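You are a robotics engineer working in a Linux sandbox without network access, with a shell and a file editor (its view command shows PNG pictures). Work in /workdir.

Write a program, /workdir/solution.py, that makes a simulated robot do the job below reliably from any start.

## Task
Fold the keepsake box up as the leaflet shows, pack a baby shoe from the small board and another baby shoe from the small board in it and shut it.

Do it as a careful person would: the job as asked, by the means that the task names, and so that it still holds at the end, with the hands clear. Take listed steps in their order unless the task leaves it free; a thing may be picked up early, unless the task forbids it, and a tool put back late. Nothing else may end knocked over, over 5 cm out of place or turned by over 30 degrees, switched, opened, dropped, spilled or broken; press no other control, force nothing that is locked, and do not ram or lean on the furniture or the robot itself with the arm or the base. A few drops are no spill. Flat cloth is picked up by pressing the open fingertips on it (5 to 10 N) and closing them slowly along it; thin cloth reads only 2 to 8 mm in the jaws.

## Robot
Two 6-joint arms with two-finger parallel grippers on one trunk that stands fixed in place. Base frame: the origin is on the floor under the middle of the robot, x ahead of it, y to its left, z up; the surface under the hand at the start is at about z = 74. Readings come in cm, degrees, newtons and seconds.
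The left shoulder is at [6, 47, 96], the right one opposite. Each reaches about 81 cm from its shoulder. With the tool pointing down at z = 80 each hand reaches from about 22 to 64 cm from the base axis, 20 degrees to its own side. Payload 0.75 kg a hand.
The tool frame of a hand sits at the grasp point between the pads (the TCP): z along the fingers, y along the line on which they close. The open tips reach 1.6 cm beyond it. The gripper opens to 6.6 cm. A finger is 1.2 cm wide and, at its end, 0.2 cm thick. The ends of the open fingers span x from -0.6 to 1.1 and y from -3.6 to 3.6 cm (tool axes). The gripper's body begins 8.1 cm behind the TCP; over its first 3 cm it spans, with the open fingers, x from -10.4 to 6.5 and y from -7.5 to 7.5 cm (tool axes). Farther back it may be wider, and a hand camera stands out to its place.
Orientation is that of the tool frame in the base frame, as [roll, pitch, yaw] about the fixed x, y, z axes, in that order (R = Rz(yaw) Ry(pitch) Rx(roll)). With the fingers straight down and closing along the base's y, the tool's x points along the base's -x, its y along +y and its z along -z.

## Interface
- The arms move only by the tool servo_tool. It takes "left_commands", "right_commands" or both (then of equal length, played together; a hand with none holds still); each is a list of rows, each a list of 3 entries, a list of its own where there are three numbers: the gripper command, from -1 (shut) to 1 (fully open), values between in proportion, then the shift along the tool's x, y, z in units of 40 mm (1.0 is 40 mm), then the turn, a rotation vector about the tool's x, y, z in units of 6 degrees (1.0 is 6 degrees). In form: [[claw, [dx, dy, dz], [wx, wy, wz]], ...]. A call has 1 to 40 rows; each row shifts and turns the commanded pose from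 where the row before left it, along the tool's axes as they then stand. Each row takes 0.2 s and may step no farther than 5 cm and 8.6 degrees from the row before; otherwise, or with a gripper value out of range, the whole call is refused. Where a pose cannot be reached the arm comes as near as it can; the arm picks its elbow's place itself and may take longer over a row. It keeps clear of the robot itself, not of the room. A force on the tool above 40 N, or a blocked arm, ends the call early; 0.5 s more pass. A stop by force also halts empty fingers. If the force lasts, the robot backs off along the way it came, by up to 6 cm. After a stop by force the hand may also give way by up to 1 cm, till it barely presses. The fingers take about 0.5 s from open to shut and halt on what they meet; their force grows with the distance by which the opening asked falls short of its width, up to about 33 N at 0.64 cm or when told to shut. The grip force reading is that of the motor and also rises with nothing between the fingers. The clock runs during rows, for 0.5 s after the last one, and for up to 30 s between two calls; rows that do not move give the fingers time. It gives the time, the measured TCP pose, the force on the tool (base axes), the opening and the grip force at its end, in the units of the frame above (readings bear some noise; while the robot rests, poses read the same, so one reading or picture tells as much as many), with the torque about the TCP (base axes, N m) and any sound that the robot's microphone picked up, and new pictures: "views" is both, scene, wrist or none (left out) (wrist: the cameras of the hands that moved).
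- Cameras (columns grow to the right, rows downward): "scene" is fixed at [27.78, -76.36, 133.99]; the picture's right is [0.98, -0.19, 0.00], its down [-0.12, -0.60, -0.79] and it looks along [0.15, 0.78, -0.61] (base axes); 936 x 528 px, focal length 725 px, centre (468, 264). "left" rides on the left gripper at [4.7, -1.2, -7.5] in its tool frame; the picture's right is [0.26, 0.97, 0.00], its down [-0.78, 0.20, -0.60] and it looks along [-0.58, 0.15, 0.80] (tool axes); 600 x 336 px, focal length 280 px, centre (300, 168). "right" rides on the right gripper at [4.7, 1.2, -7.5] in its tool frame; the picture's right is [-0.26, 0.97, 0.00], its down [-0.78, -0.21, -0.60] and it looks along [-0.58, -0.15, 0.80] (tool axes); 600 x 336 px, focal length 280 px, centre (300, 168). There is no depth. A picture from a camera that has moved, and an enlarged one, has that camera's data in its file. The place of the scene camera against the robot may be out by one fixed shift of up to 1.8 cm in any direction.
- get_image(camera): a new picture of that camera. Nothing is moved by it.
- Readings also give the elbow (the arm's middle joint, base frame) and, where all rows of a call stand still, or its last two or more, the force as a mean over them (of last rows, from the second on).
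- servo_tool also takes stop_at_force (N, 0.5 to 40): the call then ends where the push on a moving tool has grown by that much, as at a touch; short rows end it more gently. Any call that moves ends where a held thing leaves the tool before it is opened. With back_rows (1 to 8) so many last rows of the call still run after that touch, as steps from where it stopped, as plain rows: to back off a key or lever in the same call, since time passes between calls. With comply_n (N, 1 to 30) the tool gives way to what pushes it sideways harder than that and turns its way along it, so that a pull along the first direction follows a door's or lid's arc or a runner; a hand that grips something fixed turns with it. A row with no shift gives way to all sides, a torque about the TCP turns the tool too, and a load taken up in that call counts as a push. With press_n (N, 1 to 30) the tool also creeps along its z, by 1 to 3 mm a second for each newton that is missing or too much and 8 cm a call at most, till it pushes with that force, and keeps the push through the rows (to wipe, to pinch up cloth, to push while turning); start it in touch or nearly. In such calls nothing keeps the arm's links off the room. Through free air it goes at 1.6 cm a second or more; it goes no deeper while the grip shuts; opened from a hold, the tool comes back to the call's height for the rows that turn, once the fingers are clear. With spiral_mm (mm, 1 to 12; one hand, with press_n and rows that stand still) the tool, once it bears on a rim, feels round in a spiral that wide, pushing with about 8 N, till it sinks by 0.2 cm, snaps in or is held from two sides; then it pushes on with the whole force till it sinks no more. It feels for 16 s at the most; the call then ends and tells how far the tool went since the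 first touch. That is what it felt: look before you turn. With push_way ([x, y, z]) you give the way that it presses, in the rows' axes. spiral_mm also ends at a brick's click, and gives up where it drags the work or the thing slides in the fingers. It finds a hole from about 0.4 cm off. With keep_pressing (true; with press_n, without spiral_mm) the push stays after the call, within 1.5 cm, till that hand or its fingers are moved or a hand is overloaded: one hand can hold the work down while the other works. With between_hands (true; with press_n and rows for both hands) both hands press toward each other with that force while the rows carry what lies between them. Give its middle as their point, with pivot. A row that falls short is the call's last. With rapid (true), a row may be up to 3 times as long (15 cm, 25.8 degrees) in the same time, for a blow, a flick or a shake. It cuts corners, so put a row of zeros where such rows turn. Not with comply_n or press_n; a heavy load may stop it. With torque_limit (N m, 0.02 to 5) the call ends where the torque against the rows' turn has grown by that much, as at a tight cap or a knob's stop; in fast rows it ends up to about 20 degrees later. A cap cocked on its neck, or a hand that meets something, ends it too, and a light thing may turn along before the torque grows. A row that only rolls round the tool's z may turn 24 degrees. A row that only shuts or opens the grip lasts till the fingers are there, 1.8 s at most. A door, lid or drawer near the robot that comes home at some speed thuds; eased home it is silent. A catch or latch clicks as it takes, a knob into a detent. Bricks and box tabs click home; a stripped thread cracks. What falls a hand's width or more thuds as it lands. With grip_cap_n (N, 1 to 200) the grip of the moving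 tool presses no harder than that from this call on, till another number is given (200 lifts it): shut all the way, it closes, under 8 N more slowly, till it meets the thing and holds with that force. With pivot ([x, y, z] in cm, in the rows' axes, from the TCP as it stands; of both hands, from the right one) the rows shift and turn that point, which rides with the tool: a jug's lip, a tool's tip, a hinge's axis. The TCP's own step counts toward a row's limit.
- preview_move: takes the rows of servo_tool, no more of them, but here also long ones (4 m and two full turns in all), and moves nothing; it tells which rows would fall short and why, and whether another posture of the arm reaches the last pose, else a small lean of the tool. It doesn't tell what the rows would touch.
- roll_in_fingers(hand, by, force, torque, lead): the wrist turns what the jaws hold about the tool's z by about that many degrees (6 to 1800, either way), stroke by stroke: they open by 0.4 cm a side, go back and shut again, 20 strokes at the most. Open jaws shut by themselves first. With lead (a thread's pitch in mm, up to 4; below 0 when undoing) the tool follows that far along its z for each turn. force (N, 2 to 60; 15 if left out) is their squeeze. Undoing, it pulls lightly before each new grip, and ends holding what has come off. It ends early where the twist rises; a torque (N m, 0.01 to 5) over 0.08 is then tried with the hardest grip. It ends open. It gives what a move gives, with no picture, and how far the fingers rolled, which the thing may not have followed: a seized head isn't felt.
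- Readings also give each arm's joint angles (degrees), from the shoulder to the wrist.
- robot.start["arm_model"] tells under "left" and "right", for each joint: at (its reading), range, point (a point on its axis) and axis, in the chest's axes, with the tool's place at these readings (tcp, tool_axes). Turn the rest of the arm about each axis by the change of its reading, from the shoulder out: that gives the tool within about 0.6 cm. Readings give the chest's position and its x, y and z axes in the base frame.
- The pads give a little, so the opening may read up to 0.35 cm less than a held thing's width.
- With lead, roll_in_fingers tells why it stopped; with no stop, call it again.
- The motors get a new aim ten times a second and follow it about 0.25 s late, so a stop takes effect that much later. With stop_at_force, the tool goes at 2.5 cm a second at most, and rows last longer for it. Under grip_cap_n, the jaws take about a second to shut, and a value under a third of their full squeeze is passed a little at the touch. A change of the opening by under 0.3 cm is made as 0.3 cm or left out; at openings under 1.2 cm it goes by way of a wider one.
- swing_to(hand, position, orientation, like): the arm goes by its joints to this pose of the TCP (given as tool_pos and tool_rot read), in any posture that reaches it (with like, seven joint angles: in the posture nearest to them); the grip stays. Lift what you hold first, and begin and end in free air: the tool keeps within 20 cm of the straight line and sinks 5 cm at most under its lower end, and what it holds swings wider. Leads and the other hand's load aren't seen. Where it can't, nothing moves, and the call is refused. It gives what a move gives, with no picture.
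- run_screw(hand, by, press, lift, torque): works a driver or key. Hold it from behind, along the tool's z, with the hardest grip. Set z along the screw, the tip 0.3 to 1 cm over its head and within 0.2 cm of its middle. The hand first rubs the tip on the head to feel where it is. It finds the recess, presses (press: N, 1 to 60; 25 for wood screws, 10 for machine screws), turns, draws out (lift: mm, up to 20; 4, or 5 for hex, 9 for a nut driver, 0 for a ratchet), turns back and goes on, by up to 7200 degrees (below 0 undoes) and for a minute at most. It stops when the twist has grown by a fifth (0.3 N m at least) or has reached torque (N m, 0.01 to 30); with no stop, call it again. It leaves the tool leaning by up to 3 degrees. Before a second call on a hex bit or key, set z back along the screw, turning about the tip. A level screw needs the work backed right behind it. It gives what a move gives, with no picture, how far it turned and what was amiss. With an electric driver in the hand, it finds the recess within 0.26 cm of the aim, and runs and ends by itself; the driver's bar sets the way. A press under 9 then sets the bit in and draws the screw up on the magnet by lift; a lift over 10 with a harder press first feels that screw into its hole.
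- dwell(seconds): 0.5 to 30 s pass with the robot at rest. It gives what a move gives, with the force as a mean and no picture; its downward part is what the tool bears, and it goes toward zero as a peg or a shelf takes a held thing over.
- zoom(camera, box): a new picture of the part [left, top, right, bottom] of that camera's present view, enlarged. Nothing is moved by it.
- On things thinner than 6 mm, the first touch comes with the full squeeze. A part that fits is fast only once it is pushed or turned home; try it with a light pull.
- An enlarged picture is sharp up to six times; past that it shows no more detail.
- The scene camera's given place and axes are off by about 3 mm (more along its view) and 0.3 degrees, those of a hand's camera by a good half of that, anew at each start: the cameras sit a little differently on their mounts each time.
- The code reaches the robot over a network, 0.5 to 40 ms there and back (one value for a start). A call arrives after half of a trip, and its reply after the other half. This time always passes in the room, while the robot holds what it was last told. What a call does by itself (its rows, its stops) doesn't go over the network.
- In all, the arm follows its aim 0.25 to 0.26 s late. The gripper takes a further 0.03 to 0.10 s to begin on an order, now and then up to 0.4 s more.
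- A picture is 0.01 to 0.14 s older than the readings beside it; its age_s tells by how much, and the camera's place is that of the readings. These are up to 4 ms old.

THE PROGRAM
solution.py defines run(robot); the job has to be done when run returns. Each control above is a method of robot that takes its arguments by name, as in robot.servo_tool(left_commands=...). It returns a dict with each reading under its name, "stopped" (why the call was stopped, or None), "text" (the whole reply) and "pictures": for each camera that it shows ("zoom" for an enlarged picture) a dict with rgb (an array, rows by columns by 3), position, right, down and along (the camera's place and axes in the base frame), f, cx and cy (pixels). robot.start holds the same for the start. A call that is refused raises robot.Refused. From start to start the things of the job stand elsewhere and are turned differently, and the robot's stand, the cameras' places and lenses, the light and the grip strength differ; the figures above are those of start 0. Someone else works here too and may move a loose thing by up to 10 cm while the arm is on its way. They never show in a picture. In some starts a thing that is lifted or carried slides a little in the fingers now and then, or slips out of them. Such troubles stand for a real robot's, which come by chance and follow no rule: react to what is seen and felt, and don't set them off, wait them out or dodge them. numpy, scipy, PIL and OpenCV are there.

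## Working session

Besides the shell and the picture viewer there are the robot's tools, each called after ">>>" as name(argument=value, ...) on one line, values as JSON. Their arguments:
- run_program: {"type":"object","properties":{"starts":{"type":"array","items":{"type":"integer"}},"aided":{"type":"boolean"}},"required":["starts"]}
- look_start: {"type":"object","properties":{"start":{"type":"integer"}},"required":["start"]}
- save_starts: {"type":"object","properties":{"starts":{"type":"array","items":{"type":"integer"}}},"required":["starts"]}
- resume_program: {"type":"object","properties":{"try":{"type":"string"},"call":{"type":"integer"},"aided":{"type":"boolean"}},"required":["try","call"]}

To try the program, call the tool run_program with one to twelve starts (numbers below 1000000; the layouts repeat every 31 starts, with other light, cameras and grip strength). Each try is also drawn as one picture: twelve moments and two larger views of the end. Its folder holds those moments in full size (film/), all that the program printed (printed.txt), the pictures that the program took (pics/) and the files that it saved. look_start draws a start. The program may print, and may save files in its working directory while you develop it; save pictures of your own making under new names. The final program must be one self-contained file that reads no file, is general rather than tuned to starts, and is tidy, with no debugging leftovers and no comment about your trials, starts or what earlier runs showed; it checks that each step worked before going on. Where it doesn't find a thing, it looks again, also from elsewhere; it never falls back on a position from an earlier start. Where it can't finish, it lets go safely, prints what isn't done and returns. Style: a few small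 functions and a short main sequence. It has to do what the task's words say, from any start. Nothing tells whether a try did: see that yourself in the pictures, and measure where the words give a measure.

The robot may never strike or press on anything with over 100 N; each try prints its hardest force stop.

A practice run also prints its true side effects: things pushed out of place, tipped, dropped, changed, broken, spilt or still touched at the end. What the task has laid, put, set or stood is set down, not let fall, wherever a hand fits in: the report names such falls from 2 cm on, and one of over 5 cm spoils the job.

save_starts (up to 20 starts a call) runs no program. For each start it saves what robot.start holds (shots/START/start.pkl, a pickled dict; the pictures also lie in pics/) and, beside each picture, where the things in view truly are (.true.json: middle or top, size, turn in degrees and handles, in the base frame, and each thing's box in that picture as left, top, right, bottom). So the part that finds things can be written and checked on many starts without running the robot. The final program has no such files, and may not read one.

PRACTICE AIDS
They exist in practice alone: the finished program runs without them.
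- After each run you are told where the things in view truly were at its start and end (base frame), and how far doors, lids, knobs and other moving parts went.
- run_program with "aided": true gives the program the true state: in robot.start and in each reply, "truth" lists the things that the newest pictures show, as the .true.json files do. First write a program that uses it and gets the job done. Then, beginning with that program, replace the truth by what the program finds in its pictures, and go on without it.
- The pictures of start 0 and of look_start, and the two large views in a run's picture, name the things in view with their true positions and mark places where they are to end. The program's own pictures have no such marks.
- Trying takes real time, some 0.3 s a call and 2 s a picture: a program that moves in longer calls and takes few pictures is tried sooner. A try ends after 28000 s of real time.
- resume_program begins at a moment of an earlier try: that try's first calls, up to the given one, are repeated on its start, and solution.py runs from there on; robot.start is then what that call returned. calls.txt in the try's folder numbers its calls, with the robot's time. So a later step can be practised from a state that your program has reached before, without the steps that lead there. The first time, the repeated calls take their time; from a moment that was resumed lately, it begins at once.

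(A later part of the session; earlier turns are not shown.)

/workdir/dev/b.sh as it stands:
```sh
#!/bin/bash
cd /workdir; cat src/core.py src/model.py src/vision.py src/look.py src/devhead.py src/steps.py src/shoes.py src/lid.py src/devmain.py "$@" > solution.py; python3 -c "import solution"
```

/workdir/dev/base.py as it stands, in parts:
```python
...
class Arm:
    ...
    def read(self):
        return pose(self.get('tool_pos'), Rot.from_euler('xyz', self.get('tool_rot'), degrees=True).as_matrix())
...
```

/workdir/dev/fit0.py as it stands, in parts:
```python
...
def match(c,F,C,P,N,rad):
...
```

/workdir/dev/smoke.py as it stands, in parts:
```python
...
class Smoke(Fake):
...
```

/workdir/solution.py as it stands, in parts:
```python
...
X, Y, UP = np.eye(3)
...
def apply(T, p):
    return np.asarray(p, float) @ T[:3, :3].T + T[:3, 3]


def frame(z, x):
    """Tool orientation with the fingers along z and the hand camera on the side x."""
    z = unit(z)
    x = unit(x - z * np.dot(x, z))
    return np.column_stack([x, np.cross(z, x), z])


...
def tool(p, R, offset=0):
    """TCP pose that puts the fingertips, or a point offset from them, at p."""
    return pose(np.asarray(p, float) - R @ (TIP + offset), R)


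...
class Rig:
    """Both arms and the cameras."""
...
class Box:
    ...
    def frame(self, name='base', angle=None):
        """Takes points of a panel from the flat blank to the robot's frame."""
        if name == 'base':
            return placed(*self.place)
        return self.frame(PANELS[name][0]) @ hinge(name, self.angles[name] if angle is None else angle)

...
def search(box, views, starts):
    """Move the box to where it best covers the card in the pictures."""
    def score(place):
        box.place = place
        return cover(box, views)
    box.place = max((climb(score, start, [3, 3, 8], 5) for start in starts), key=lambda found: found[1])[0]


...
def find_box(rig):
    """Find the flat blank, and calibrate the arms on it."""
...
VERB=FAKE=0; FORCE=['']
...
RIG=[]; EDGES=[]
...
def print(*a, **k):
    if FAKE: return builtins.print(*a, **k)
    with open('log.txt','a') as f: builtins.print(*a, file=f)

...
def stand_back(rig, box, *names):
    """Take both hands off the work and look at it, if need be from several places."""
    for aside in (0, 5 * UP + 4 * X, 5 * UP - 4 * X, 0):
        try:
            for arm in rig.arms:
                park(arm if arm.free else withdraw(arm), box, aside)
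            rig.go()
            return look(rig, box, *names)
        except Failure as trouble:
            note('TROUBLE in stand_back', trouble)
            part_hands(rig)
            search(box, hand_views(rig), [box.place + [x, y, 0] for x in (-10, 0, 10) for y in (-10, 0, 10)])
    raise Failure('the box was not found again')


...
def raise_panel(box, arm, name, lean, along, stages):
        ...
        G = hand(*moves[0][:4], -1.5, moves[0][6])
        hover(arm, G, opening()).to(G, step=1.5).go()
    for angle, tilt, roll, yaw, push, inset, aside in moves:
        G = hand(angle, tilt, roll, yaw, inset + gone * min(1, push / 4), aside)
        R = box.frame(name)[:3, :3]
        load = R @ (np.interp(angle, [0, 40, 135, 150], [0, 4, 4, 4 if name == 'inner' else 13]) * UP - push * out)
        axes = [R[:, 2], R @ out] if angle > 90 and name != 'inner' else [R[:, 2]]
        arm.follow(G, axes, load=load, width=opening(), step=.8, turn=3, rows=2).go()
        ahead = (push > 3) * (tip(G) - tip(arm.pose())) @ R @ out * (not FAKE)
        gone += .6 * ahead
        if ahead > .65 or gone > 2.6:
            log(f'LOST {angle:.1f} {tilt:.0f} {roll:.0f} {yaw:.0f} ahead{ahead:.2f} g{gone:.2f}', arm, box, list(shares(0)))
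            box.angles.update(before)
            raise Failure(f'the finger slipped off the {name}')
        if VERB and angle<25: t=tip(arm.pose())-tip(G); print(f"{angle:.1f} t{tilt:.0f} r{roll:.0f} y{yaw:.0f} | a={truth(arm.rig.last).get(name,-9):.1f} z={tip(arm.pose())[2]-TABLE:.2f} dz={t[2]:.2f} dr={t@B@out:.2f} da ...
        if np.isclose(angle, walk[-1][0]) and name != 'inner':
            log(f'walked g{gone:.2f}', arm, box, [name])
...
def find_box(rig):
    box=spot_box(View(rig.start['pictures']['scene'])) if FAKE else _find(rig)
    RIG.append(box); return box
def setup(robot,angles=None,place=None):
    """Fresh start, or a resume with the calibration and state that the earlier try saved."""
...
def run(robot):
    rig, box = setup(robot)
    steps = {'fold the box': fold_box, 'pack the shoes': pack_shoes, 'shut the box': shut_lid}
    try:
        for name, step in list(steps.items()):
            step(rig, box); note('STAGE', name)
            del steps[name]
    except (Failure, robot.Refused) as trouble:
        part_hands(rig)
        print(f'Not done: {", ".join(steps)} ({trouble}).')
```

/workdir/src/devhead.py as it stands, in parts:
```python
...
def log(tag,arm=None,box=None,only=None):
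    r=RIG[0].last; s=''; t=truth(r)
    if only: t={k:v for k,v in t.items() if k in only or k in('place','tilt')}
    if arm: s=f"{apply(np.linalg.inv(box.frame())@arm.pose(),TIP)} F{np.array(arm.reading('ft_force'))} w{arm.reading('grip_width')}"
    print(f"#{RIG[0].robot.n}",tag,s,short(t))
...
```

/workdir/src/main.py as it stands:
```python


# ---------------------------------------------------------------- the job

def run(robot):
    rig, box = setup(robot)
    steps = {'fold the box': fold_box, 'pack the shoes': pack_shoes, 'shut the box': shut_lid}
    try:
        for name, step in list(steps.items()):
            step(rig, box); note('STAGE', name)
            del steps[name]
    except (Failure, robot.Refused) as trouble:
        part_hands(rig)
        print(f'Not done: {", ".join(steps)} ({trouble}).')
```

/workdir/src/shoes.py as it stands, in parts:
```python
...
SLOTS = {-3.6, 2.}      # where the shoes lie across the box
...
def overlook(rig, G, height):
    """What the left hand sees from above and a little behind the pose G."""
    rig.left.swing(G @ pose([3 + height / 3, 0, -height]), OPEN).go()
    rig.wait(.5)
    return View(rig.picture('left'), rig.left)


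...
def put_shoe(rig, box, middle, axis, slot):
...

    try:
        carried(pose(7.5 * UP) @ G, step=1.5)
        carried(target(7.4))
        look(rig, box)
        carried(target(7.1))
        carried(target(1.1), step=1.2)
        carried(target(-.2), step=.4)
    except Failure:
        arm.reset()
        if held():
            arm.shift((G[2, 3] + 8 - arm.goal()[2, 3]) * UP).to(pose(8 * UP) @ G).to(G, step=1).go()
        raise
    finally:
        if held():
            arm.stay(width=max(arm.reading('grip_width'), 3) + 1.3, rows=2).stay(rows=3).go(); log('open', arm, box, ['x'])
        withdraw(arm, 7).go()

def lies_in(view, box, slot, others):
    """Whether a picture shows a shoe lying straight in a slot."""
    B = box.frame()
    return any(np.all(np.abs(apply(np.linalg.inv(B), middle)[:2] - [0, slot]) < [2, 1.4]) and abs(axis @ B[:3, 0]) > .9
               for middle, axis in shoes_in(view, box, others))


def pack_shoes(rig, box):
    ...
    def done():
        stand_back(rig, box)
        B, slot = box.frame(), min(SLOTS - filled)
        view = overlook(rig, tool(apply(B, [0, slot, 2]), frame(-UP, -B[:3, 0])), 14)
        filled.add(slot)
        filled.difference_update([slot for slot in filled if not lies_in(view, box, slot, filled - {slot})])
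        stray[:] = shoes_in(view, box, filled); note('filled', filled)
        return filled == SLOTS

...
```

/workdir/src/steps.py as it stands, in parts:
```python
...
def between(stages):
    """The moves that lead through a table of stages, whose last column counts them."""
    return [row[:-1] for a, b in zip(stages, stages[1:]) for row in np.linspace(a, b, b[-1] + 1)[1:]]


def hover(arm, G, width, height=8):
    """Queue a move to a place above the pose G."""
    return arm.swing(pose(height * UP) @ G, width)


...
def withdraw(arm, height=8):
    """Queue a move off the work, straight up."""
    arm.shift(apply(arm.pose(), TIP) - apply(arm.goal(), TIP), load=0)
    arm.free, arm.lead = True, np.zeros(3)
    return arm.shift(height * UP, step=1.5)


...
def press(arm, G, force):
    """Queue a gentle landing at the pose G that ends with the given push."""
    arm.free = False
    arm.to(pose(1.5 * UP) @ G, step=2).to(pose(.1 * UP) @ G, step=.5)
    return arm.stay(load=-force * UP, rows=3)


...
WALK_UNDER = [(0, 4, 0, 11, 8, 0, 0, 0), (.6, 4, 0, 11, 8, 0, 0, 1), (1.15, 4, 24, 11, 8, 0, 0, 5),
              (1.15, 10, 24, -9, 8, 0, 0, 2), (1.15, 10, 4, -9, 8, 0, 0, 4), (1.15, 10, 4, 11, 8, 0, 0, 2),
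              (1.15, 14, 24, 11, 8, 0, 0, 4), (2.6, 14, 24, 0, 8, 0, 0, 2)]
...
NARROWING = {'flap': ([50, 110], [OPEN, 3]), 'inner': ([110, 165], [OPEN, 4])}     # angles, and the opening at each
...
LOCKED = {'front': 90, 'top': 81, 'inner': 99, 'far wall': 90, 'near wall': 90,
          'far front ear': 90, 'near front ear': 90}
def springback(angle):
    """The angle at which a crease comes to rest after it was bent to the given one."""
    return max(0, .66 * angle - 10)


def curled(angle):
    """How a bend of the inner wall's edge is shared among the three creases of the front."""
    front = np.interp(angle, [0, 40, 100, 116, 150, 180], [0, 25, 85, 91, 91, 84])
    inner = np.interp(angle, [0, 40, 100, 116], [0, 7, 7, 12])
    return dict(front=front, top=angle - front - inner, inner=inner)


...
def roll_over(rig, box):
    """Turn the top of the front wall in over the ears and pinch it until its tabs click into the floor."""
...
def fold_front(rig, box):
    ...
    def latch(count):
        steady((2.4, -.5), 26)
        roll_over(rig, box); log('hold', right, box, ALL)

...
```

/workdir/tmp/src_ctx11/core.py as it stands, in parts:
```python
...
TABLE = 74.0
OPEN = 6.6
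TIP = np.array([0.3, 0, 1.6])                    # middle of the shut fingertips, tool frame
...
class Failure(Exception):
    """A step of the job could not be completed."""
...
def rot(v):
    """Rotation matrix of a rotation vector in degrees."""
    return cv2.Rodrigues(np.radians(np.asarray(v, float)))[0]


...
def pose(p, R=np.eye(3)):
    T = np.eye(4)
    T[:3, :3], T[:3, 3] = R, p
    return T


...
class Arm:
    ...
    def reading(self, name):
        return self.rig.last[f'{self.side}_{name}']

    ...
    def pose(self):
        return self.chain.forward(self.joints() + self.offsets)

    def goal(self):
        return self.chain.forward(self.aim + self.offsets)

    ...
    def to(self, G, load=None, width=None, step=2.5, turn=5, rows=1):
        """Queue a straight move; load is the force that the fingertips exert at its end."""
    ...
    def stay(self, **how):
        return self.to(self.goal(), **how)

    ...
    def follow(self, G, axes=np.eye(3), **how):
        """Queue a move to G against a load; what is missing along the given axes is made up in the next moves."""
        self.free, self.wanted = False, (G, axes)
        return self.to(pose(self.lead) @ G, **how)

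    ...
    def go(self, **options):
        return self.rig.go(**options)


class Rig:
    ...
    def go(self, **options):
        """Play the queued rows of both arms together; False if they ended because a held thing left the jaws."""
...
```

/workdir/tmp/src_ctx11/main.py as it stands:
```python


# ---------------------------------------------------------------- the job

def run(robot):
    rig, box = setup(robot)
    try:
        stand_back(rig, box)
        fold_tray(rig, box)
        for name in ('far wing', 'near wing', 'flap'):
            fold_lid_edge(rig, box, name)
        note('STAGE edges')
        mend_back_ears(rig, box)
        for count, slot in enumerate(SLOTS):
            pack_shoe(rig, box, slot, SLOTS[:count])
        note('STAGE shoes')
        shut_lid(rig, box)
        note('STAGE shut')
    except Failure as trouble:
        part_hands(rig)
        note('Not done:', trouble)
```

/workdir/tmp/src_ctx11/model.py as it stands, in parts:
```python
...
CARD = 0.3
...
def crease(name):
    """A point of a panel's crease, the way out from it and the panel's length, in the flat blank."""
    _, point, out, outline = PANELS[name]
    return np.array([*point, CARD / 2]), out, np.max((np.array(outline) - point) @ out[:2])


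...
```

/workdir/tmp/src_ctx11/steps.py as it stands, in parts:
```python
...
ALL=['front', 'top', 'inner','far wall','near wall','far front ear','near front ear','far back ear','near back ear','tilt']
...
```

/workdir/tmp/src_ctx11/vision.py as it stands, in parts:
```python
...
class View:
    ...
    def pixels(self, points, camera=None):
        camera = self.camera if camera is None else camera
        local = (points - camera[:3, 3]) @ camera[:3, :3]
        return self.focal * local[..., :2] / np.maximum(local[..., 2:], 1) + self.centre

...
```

View /workdir/tmp/a.png

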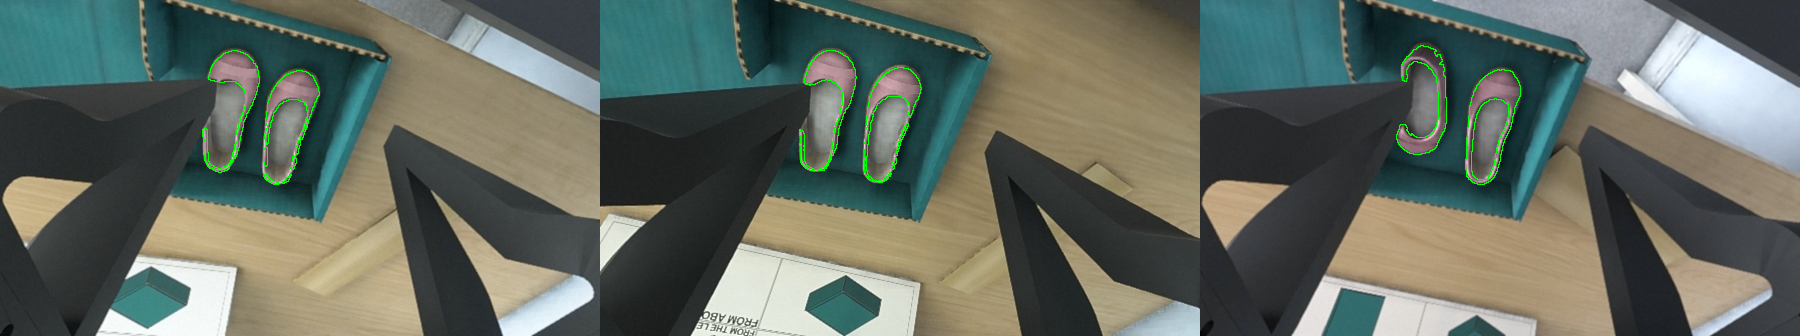

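```bash
cd /workdir; python3 - <<'E'
def sub(f,a,b,n=1):
    s=open(f).read(); assert s.count(a)==n,(f,a,s.count(a)); open(f,'w').write(s.replace(a,b))
f='src/shoes.py'
sub(f,"""        B, slot = box.frame(), min(SLOTS - filled)
        view = overlook(rig, tool(apply(B, [0, slot, 2]), frame(-UP, -B[:3, 0])), 14)
        filled.add(slot)
""","""        view = overlook(rig, box.frame() @ tool([0, -1.5, 2], frame(-UP, -X)), 14)
        filled.add(min(SLOTS - filled))
""")
sub(f,"< [2, 1.4])","< [2, 1.6])")
E
cat > dev/final.py <<'E'
# builds the final solution.py: the sources without the development aids
import re,ast
src=''.join(open(f'/workdir/src/{n}.py').read() for n in 'core model vision look'.split())+'\n\n'+''.join(open(f'/workdir/src/{n}.py').read() for n in 'steps shoes lid main'.split())
out=[]
for l in src.split('\n'):
    if re.match(r"\s*(log\(|note\(|keep\(|ACT =|EDGES\[|if VERB|if FAKE)",l): continue
    l=re.sub(r"; (log\(|note\(|ACT =).*$",'',l)
    l=l.replace(' or FAKE','').replace(' * (not FAKE)','')
    out.append(l)
s='\n'.join(out)
s=s.replace("        except Failure as trouble:\n","        except Failure:\n")
s=s.replace("    rig, box = setup(robot)\n","    rig = Rig(robot)\n").replace("    try:\n        for name, step in","    try:\n        box = find_box(rig)\n        for name, step in")
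s=re.sub(r"\n{4,}","\n\n\n",s).rstrip()+'\n'
s=open('/workdir/src/doc.py').read()+s
open('/workdir/solution.py','w').write(s)
t=ast.parse(s)
for i,l in enumerate(s.split('\n'),1):
    if len(l)>120 or re.search(r"FAKE|VERB|truth|RIG|log\(|note\(|keep\(|\); |pickle|open\(",l): print(i,len(l),l)
import builtins
defined={n.id for n in ast.walk(t) if isinstance(n,ast.Name) and isinstance(n.ctx,ast.Store)}|{n.name for n in ast.walk(t) if isinstance(n,(ast.FunctionDef,ast.ClassDef,ast.ExceptHandler))}|{n.arg for n in ast.walk(t) if isinstance(n,ast.arg)}|{(n.asname or n.name) for n in ast.walk(t) if isinstance(n,ast.alias)}
used={n.id for n in ast.walk(t) if isinstance(n,ast.Name) and isinstance(n.ctx,ast.Load)}|{n.attr for n in ast.walk(t) if isinstance(n,ast.Attribute)}
print('undefined',{n.id for n in ast.walk(t) if isinstance(n,ast.Name)}-defined-set(dir(builtins)),'unused',defined-used, len(s.split('\n')),'lines')
E
cat > src/doc.py <<'E'
"""Fold the keepsake box, pack two baby shoes into it and shut it.

A model of the box (its place and the angle of each crease) is fitted to the hand cameras' pictures before and after
every step. The flat blank also serves to calibrate the arms. One hand holds the box while the other folds; a step
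that has not worked is repeated. Lengths are in cm, angles in degrees and forces in N.
"""
E
python3 dev/final.py; sed -n '/^# -* basic moves/,$p' solution.py | sed -n '130,420p'
```

```text
379 123         self.votes = cv2.resize(self.card - self.wood.astype(np.float32), None, fx=.5, fy=.5, interpolation=cv2.INTER_AREA)
413 123         return at, normal * np.sign(np.sum(normal * (self.pixels(apply(F, points + .1 * outward)) - at), 1, keepdims=True))
1146 121     """Look round for a shoe that is not packed yet, unless some are in sight, and follow it till the hand is over it."""
undefined set() unused {None, '__init__', '_'} 1386 lines
    arm.to(G, step=1.5).go()
    arm.free = False
    arm.to(G, width=0, rows=6)
    box.place = place
    arm.to(box.frame() @ grip, step=2, turn=3).stay(rows=2).go()
    arm.stay(width=3.5, rows=4).go()


def move_box(rig, box, place, slack=1):
    """Bring the box to the place (x, y, yaw) at which the next step is within reach."""
    for count in range(7):
        if np.all(np.abs(box.place - place) < np.array([.8, 1.2, 3.5]) * (slack + count / 6)):
            return
        (carry if box.angles['far wall'] > 70 else drag)(rig, box, np.array(place, float))
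        stand_back(rig, box)
    raise Failure('the box does not slide into place')


def insist(rig, box, action, done, what, tries=6):
    """Repeat an action until the pictures show that it has worked."""
    for count in range(tries):
        try:
            action(count)
        except Failure:
            let_go(rig)
        if done():
            return
    raise Failure(what)


# ---------------------------------------------------------------- folding

# Stages of raising a panel: its angle; tilt, roll and yaw of the hand; push toward the crease; how far
# the fingertip is in from the edge and along it; and the number of moves.
WALK_UNDER = [(0, 4, 0, 11, 8, 0, 0, 0), (.6, 4, 0, 11, 8, 0, 0, 1), (1.15, 4, 24, 11, 8, 0, 0, 5),
              (1.15, 10, 24, -9, 8, 0, 0, 2), (1.15, 10, 4, -9, 8, 0, 0, 4), (1.15, 10, 4, 11, 8, 0, 0, 2),
              (1.15, 14, 24, 11, 8, 0, 0, 4), (2.6, 14, 24, 0, 8, 0, 0, 2)]
LIFT = [(21, 17, 18, 0, 6, 0, 0, 4), (35, 17, 18, 0, 5, 0, 0, 2)]
SWING_UP = LIFT + [(55, 15, 20, 0, 2, .4, 0, 2), (90, 3, 24, 0, 0, 1, 1.2, 3)]
FLAP_UP = LIFT + [(55, 19, 14, 0, 2, .4, 0, 2), (95, 22, 8, 0, 0, 1, 0, 3)]
CURL_UP = [(15, 22, 16, 0, 5, 0, 0, 3), (40, 38, 12, 0, 2, .5, 0, 4),
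           (100, 25, 8, 0, 0, 1, -4, 7), (178, 25, 0, 0, 0, 1, -4.5, 8)]
NARROWING = {'flap': ([50, 110], [OPEN, 3]), 'inner': ([110, 165], [OPEN, 4])}     # angles, and the opening at each
FRONT = ('front', 'top', 'inner')
LOCKED = {'front': 90, 'top': 81, 'inner': 99, 'far wall': 90, 'near wall': 90,
          'far front ear': 90, 'near front ear': 90}


def springback(angle):
    """The angle at which a crease comes to rest after it was bent to the given one."""
    return max(0, .66 * angle - 10)


def curled(angle):
    """How a bend of the inner wall's edge is shared among the three creases of the front."""
    front = np.interp(angle, [0, 40, 100, 116, 150, 180], [0, 25, 85, 91, 91, 84])
    inner = np.interp(angle, [0, 40, 100, 116], [0, 7, 7, 12])
    return dict(front=front, top=angle - front - inner, inner=inner)


def raise_panel(box, arm, name, lean, along, stages):
    """Walk one fingertip under the edge of a panel that lies on the table, and swing the panel up.

    The corners of the fingertip lift the cut edge in turn by friction, while the hand rolls toward `lean`
    and back, until the finger is under the card.
    """
    point, out, span = crease(name)
    edge = point + span * out + along * lean - CARD / 2 * UP
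    B = box.frame()[:3, :3]
    upright = frame(-UP, -lean)
    outer = upright.T @ out / 2
    shares = curled if name == 'inner' else lambda angle: {name: angle}
    per_cm = 1 / (1 + .63 * (name == 'inner')) * 5.5 / span
    drop = gone = 0
    before = dict(box.angles)

    def opening():
        return np.interp(sum(box.angles[panel] for panel in shares(0)), *NARROWING.get(name, ([0], [OPEN])))

    def tip(T):
        return apply(T, TIP + opening() * outer) - abs(T[2, 0]) / 2 * UP

    def hand(angle, tilt, roll, yaw, inset, aside=0):
        box.angles.update(shares(angle))
        p = apply(box.frame(name), edge - inset * out + aside * lean) + (drop + max(0, angle - 90) / 400) * UP
        R = rot(yaw * np.cross(lean, out)) @ rot(tilt * np.cross(UP, out)) @ rot(roll * np.cross(UP, lean))
        R = B @ R @ upright
        return pose(p - tip(pose(0, R)), R)

    start = sum(before[panel] for panel in shares(0))
    walk = [(angle * per_cm, *rest) for angle, *rest in WALK_UNDER]
    moves = between(walk + stages)
    if start < 15:
        G = hand(0, 4, 0, 11, -1)
        press(hover(arm, G, OPEN), G, 1.5).go()
        drop = tip(arm.pose())[2] - TABLE
        arm.to(hand(0, 4, 0, 11, 0), load=-2 * B @ out - 2 * UP, step=.3).stay(load=-8 * B @ out - 2 * UP, rows=3)
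        arm.stay(load=-8 * B @ out - 8 * UP, rows=4).go()
    else:
        moves = [[*move[:4], 0, max(move[5], .8), move[6]] for move in moves if move[0] > max(5, start - 20)]
        G = hand(*moves[0][:4], -1.5, moves[0][6])
        hover(arm, G, opening()).to(G, step=1.5).go()
    for angle, tilt, roll, yaw, push, inset, aside in moves:
        G = hand(angle, tilt, roll, yaw, inset + gone * min(1, push / 4), aside)
        R = box.frame(name)[:3, :3]
        load = R @ (np.interp(angle, [0, 40, 135, 150], [0, 4, 4, 4 if name == 'inner' else 13]) * UP - push * out)
        axes = [R[:, 2], R @ out] if angle > 90 and name != 'inner' else [R[:, 2]]
        arm.follow(G, axes, load=load, width=opening(), step=.8, turn=3, rows=2).go()
        ahead = (push > 3) * (tip(G) - tip(arm.pose())) @ R @ out
        gone += .6 * ahead
        if ahead > .65 or gone > 2.6:
            box.angles.update(before)
            raise Failure(f'the finger slipped off the {name}')
        if np.isclose(angle, walk[-1][0]) and name != 'inner':
            box.place[:2] -= (gone - .2) * (B @ out)[:2]
            gone = .2
    for _ in range(4 * (name != 'inner')):
        arm.follow(G, axes, rows=8).go()
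    peaks = shares(angle)
    for angle in np.linspace(angle, springback(angle) - 10 - 30 * (name == 'inner'), 7)[1:]:
        arm.to(hand(angle, tilt, roll, 0, np.clip(angle / 60 - .7, 0, 1), aside), load=0, width=opening(), step=1.2)
    withdraw(arm).go()
    box.angles.update({panel: springback(peak) for panel, peak in peaks.items()})


def fold_wall(rig, box, side):
    """Raise a side wall, and bend it so far over that it springs back to upright."""
    left, right = rig.arms
    name = f'{side} wall'
    arm, other, place, spot = {'far': (right, left, [35, -9, 0], (0, 1.5)),
                               'near': (left, right, [40.5, -8.2, -12], (1, -2))}[side]

    def action(count):
        move_box(rig, box, place)
        hold(rig, box, other, spot, 30)
        confirm(rig, box)
        peak = 153 + 6 * (box.angles[name] > 60)
        raise_panel(box, arm, name, arm.sign * Y, 2, SWING_UP + [(peak, 6, 26, 0, 0, 1, 2, 7)])
        box.angles.update({ear: -18 for ear in EARS if ear.startswith(side)})

    def done():
        stand_back(rig, box, name)
        return box.angles[name] > 83

    insist(rig, box, action, done, f'the {name} is not up')


def turn_ear(box, arm, side, end, peak):
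    """Take an ear in the jaws from above and turn it in about its crease."""
    s, e = (1 if side == 'far' else -1), (1 if end == 'front' else -1)
    name, wall = f'{side} {end} ear', f'{side} wall'
    start = max(0, box.angles[name])
    grip = tool([s * 11.3, e * 12.1, CARD / 2], frame(-s * X, s * e * Y))
    astride = box.frame(name, start) @ pose(-.9 * UP) @ grip
    hover(arm, astride, OPEN, 6).to(astride, step=1.5).go()
    arm.free = False
    arm.to(box.frame(name, start) @ grip, width=0, rows=8).stay(rows=2).go()
    box.angles[wall] = 90 if wall in box.locked else 92.5
    for angle in np.linspace(start, peak, 20)[1:]:
        arm.to(box.frame(name, angle) @ grip, turn=8)
    arm.go()
    arm.rig.wait(7)
    for angle in np.linspace(peak, springback(peak), 10)[1:]:
        arm.to(box.frame(name, angle) @ grip, turn=8)
    arm.stay(width=4, rows=3).go()
    box.angles.update({name: springback(peak), wall: 90})
    withdraw(arm, 6).go()


def fold_ear(rig, box, side, end):
    """Turn an ear in while the other hand holds the box down."""
    left, right = rig.arms
    name = f'{side} {end} ear'
    arm, other, spot = {'near back ear': (right, left, (0, 12)), 'near front ear': (left, right, (0, -12)),
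                        'far front ear': (right, left, (-2.4, 18.5)), 'far back ear': (right, left, (-1.5, 12))}[name]

    def action(count):
        move_box(rig, box, [38, -4.5, 0] if side == 'near' else [34.2, -16.6, 0])
        if 'front' in box.locked:
            hold_wall(rig, box, 40, 12)
        else:
            hold(rig, box, other, spot, 20 if side == 'near' else 28)
        confirm(rig, box)
        turn_ear(box, arm, side, end, 154)

    def done():
        stand_back(rig, box, name)
        return box.angles[name] > 76

    insist(rig, box, action, done, f'the {name} is not folded in')


def roll_over(rig, box):
    """Turn the top of the front wall in over the ears and pinch it until its tabs click into the floor."""
    arm, B = rig.left, box.frame()
    outward = B[:3, 1]

    def jaws(front, top, inner, spot, backed, clear=0):
        box.angles.update(front=front, top=top, inner=inner)
        inside = apply(box.frame('inner'), [-4, spot, -clear])
        height = min(4, inside[2] - TABLE - np.interp(inner, [10, 60], [1, 0]))
        behind = apply(box.frame('front'), [-4, 8 + height, -.15])
        outside = backed * behind + (1 - backed) * (inside + 5.4 * outward - 3.6 * UP)
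        across = unit(outside - inside)
        roll = np.interp(front + top + inner, [150, 230], [0, 10])
        R = rot(-roll * across) @ frame(np.cross(across, B[:3, 0]), -B[:3, 0])
        return dict(G=tool((outside + inside) / 2, R), width=np.linalg.norm(outside - inside))

    found = [box.angles[name] for name in FRONT]
    first = jaws(*found, 18.6, 0, 1.5)
    hover(arm, first['G'], first['width'], 5).to(**first, step=1.5).go()
    # Angles of the three creases, spot on the inner wall, share of the outer finger, push inward and down, moves.
    stages = [(*found, 18.6, 0, 0, 0, 0), (70, 60, 5, 18.6, 0, 2, 1, 2), (80, 75, 8, 18.6, 0, 3, 2, 2),
              (82, 85, 10, 18.6, 1, 3, 4, 2), (90, 88, 10, 18.6, 1, 4, 5, 2), (90, 95, 40, 18.8, 1, 2, 5, 3),
              (90, 97, 60, 19.2, 1, 0, 6, 3)]
    for *where, inward, down in between(stages):
        arm.follow(**jaws(*where), load=-inward * outward - down * UP, step=.7, turn=3).go()
    G = tool(apply(B, [-4, 7.8, 1.1]), arm.goal()[:3, :3])
    for twist in (0, 0, 4, -4, 0):
        arm.to(G @ pose(0, rot(twist * UP)), width=0, load=6 * outward + 3 * UP, rows=6).go()
        if arm.reading('grip_width') < 1.15 and not twist:
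            break
    arm.stay(load=0, rows=3).go(grip_cap_n=7)
    for down in (6, 10, 14, 18):
        if rig.clicks > 1 or apply(arm.pose(), TIP)[2] < TABLE + .5:
            break
        arm.stay(load=-down * UP, rows=4).go()
    arm.stay(width=4, load=0, rows=3).go(grip_cap_n=200)
    box.angles.update(LOCKED if rig.clicks else dict(front=60, top=70, inner=30))
    withdraw(arm, 7).go()


def fold_front(rig, box):
    """Raise the front wall, roll it over the ears and lock it."""
    left, right = rig.arms

    def steady(spot, lean):
        hold(rig, box, right, spot, lean)
        confirm(rig, box)

    def curl(count):
        move_box(rig, box, [35, -8.5, 0])
        steady((2.4, -1.8), 20)
        raise_panel(box, left, 'inner', X, 1, CURL_UP)

    def is_curled():
        stand_back(rig, box, 'front', 'top')
        return box.angles['front'] > 30

    def latch(count):
        steady((2.4, -.5), 26)
        roll_over(rig, box)

    def is_latched():
        stand_back(rig, box, *FRONT)
        return box.angles['front'] > 79

    def seat(count):
        hold_wall(rig, box, 30, 12 + 3 * count)

    def has_clicked():
        stand_back(rig, box)
        return rig.clicks

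    rig.clicks = 0
    insist(rig, box, curl, is_curled, 'the front wall is not up')
    insist(rig, box, latch, is_latched, 'the front wall is not rolled over')
    box.angles.update(LOCKED)
    box.locked.update(LOCKED)
    if rig.clicks < 2:
        insist(rig, box, seat, has_clicked, 'the tabs of the front wall have not clicked')


def fold_lid_edge(rig, box, name):
    """Raise a wing or the flap of the lid."""
    left, right = rig.arms
    wing = SWING_UP + [(160, 6, 26, 0, 0, 1, 1.5, 7)]
    place, lean, stages, least = {'far wing': ([33, 7, 0], -Y, wing, 86),
                                  'near wing': ([32.5, 5.4, 21], -Y, wing, 86),
                                  'flap': ([32, 6.5, 8], X, FLAP_UP, 42)}[name]

    def action(count):
        move_box(rig, box, place)
        hold(rig, box, left, (0, -18), 33, force=16)
        confirm(rig, box)
        raise_panel(box, right, name, lean, -.5, stages)

    def done():
        stand_back(rig, box, name)
        return box.angles[name] > least
```

```bash
cd /workdir; cat > dev/trace.py <<'E'
# command trace of the smoke run, to compare refactored builds
import sys; sys.path.insert(0,'/workdir/dev')
from smoke import *
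T=[]
class Tr(Smoke):
    def servo_tool(s,**k):
        T.append(np.concatenate([np.ravel([np.r_[r[0],r[1],r[2]] for r in k[h]]) for h in('left_commands','right_commands') if h in k])); return Smoke.servo_tool(s,**k)
os.makedirs('/workdir/tmp/smoke',exist_ok=True); os.chdir('/workdir/tmp/smoke'); f=Tr(0)
with contextlib.redirect_stdout(io.StringIO()) as o, contextlib.redirect_stderr(io.StringIO()) as e: S.run(f)
print(len(T),*[l[:150] for l in o.getvalue().split('\n') if any(w in l for w in('TROUBLE','STAGE shut','Not done'))])
if sys.argv[1]=='save': pickle.dump(T,open('/workdir/tmp/trace.pkl','wb'))
else:
    O=pickle.load(open('/workdir/tmp/trace.pkl','rb')); d=[np.abs(a-b).max() if len(a)==len(b) else 9 for a,b in zip(O,T)]; print(len(O),max(d),[i for i,x in enumerate(d) if x>1e-3][:10])
E
dev/b.sh src/main.py; python3 dev/trace.py save
python3 - <<'E'
def sub(f,a,b,n=1):
    s=open(f).read(); assert s.count(a)==n,(f,a,s.count(a)); open(f,'w').write(s.replace(a,b))
f='/workdir/src/steps.py'
s=open(f).read(); i=s.index('def raise_panel'); j=s.index('def fold_wall')
s=s[:i]+'''class Fingertip:
    """The outer fingertip of an open hand at the edge of a panel; the hand rolls toward `lean`."""

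    def __init__(self, box, name, lean, along):
        point, self.out, self.span = crease(name)
        self.box, self.name, self.lean = box, name, lean
        self.edge = point + self.span * self.out + along * lean - CARD / 2 * UP
        self.upright = frame(-UP, -lean)
        self.drop = 0       # how far the table is felt from where it is expected

    def shares(self, angle):
        return curled(angle) if self.name == 'inner' else {self.name: angle}

    def angle(self):
        return sum(self.box.angles[panel] for panel in self.shares(0))

    def opening(self):
        return np.interp(self.angle(), *NARROWING.get(self.name, ([0], [OPEN])))

    def corner(self, T):
        """The fingertip's lowest corner at the TCP pose T."""
        return apply(T, TIP + self.opening() * self.upright.T @ self.out / 2) - abs(T[2, 0]) / 2 * UP

    def at(self, angle, tilt, roll, yaw, inset, aside=0):
        """Turn the model's panel to the angle, and give the TCP pose that goes with it."""
        box, out, lean = self.box, self.out, self.lean
        box.angles.update(self.shares(angle))
        p = apply(box.frame(self.name), self.edge - inset * out + aside * lean)
        R = rot(yaw * np.cross(lean, out)) @ rot(tilt * np.cross(UP, out)) @ rot(roll * np.cross(UP, lean))
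        R = box.frame()[:3, :3] @ R @ self.upright
        return pose(p + (self.drop + max(0, angle - 90) / 400) * UP - self.corner(pose(0, R)), R)


def meet_edge(arm, tip, moves):
    """Bring the fingertip against a flat panel's edge, or under a raised one; gives the moves that remain."""
    start, out = tip.angle(), tip.box.frame()[:3, :3] @ tip.out
    if start >= 15:
        moves = [[*move[:4], 0, max(move[5], .8), move[6]] for move in moves if move[0] > max(5, start - 20)]
        G = tip.at(*moves[0][:4], -1.5, moves[0][6])
        hover(arm, G, tip.opening()).to(G, step=1.5).go()
        return moves
    G = tip.at(0, 4, 0, 11, -1)
    press(hover(arm, G, OPEN), G, 1.5).go(); log('down', arm, tip.box, [tip.name])
    tip.drop = tip.corner(arm.pose())[2] - TABLE
    arm.to(tip.at(0, 4, 0, 11, 0), load=-2 * out - 2 * UP, step=.3).stay(load=-8 * out - 2 * UP, rows=3)
    arm.stay(load=-8 * out - 8 * UP, rows=4).go(); log('push', arm, tip.box, list(tip.shares(0)))
    return moves


def leave_edge(arm, tip, peak, tilt, roll, aside):
    """Go back with a bent panel until it has sprung to rest, and take the finger off it."""
    for angle in np.linspace(peak, springback(peak) - 10 - 30 * (tip.name == 'inner'), 7)[1:]:
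        G = tip.at(angle, tilt, roll, 0, np.clip(angle / 60 - .7, 0, 1), aside)
        arm.to(G, load=0, width=tip.opening(), step=1.2)
    withdraw(arm).go()
    tip.box.angles.update({panel: springback(share) for panel, share in tip.shares(peak).items()})


def raise_panel(box, arm, name, lean, along, stages):
    """Walk one fingertip under the edge of a panel that lies on the table, and swing the panel up.

    The corners of the fingertip lift the cut edge in turn by friction, while the hand rolls to and fro,
    until the finger is under the card.
    """
    tip, single, before, gone = Fingertip(box, name, lean, along), name != 'inner', dict(box.angles), 0
    walk = [(angle * 5.5 / tip.span / (1 if single else 1.63), *rest) for angle, *rest in WALK_UNDER]
    for angle, tilt, roll, yaw, push, inset, aside in meet_edge(arm, tip, between(walk + stages)):
        G = tip.at(angle, tilt, roll, yaw, inset + gone * min(1, push / 4), aside)
        out, normal = np.array([tip.out, UP]) @ box.frame(name)[:3, :3].T
        load = np.interp(angle, [0, 40, 135, 150], [0, 4, 4, 13 if single else 4]) * normal - push * out
        axes = [normal, out] if angle > 90 and single else [normal]
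        arm.follow(G, axes, load=load, width=tip.opening(), step=.8, turn=3, rows=2).go()
        ahead = (push > 3) * (tip.corner(G) - tip.corner(arm.pose())) @ out * (not FAKE)
        gone += .6 * ahead
        if ahead > .65 or gone > 2.6:
            log(f'LOST {angle:.1f} {tilt:.0f} {roll:.0f} {yaw:.0f} ahead{ahead:.2f} g{gone:.2f}', arm, box, list(tip.shares(0)))
            box.angles.update(before)
            raise Failure(f'the finger slipped off the {name}')
        if single and np.isclose(angle, walk[-1][0]):      # the way gone so far is a slide of the box
            log(f'walked g{gone:.2f}', arm, box, [name])
            box.place[:2] -= (gone - .2) * (box.frame()[:3, :3] @ tip.out)[:2]
            gone = .2
    for _ in range(4 * single):     # a crease that is held sets further
        arm.follow(G, axes, rows=8).go()
    log(f'peak{angle:.0f} g{gone:.2f} lead{arm.lead@normal:.2f}', arm, box, list(tip.shares(0)))
    leave_edge(arm, tip, angle, tilt, roll, aside)


'''+s[j:]
open(f,'w').write(s)
sub(f,'"""Turn the top of the front wall in over the ears and pinch it until its tabs click into the floor."""','"""Turn the top of the front wall in over the ears, with one finger inside the box and one outside."""')
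s=open(f).read(); i=s.index("    G = tool(apply(B, [-4, 7.8, 1.1])"); j=s.index('def fold_front')
s=s[:i]+'''

def pinch_home(rig, box):
    """Pinch the doubled front wall, and slide it down in a light grip until its tabs click into the floor."""
    arm, B = rig.left, box.frame(); ACT = ['front', 'top', 'inner', 'near front ear']
    G = tool(apply(B, [-4, 7.8, 1.1]), arm.goal()[:3, :3])
    for twist in (0, 0, 4, -4, 0):
        arm.to(G @ pose(0, rot(twist * UP)), width=0, load=6 * B[:3, 1] + 3 * UP, rows=6).go(); log('pinch', arm, box, ALL)
        if arm.reading('grip_width') < 1.15 and not twist:
            break
    with suppress(Failure):
        arm.stay(load=0, rows=3).go(grip_cap_n=7); log('light', arm, box, ALL)
        for down in (6, 10, 14, 18):
            if rig.clicks > 1 or apply(arm.pose(), TIP)[2] < TABLE + .5:
                break
            arm.stay(load=-down * UP, rows=4).go(); log('down', arm, box, ALL)
    arm.stay(width=4, load=0, rows=3).go(grip_cap_n=200); log('open', arm, box, ALL)
    box.angles.update(LOCKED if rig.clicks or FAKE else dict(front=60, top=70, inner=30))
    withdraw(arm, 7).go()


'''+s[j:]
open(f,'w').write(s)
sub(f,"        roll_over(rig, box); log('hold', right, box, ALL)","        roll_over(left, box)\n        pinch_home(rig, box); log('hold', right, box, ALL)")
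sub(f,"def roll_over(rig, box):","def roll_over(arm, box):")
sub(f,"    arm, B = rig.left, box.frame()\n    outward = B[:3, 1]\n","    B = box.frame()\n    outward = B[:3, 1]\n")
f='/workdir/src/vision.py'
sub(f,"""        self.votes = cv2.resize(self.card - self.wood.astype(np.float32), None, fx=.5, fy=.5, interpolation=cv2.INTER_AREA)
""","""        votes = self.card - self.wood.astype(np.float32)
        self.votes = cv2.resize(votes, None, fx=.5, fy=.5, interpolation=cv2.INTER_AREA)
""")
sub(f,"""        return at, normal * np.sign(np.sum(normal * (self.pixels(apply(F, points + .1 * outward)) - at), 1, keepdims=True))
""","""        out = self.pixels(apply(F, points + .1 * outward)) - at
        return at, normal * np.sign(np.sum(normal * out, 1, keepdims=True))
""")
sub('/workdir/src/shoes.py','"""Look round for a shoe that is not packed yet, unless some are in sight, and follow it till the hand is over it."""','"""Look round for a shoe that is not packed, unless some are in sight, and follow it till the hand is over it."""')
E
dev/b.sh src/main.py; python3 dev/trace.py cmp; python3 dev/final.py
```

```text
486 #701 STAGE shut the box
486 #701 STAGE shut the box
486 0.0 []
undefined set() unused {None, '_', '__init__'} 1415 lines
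```

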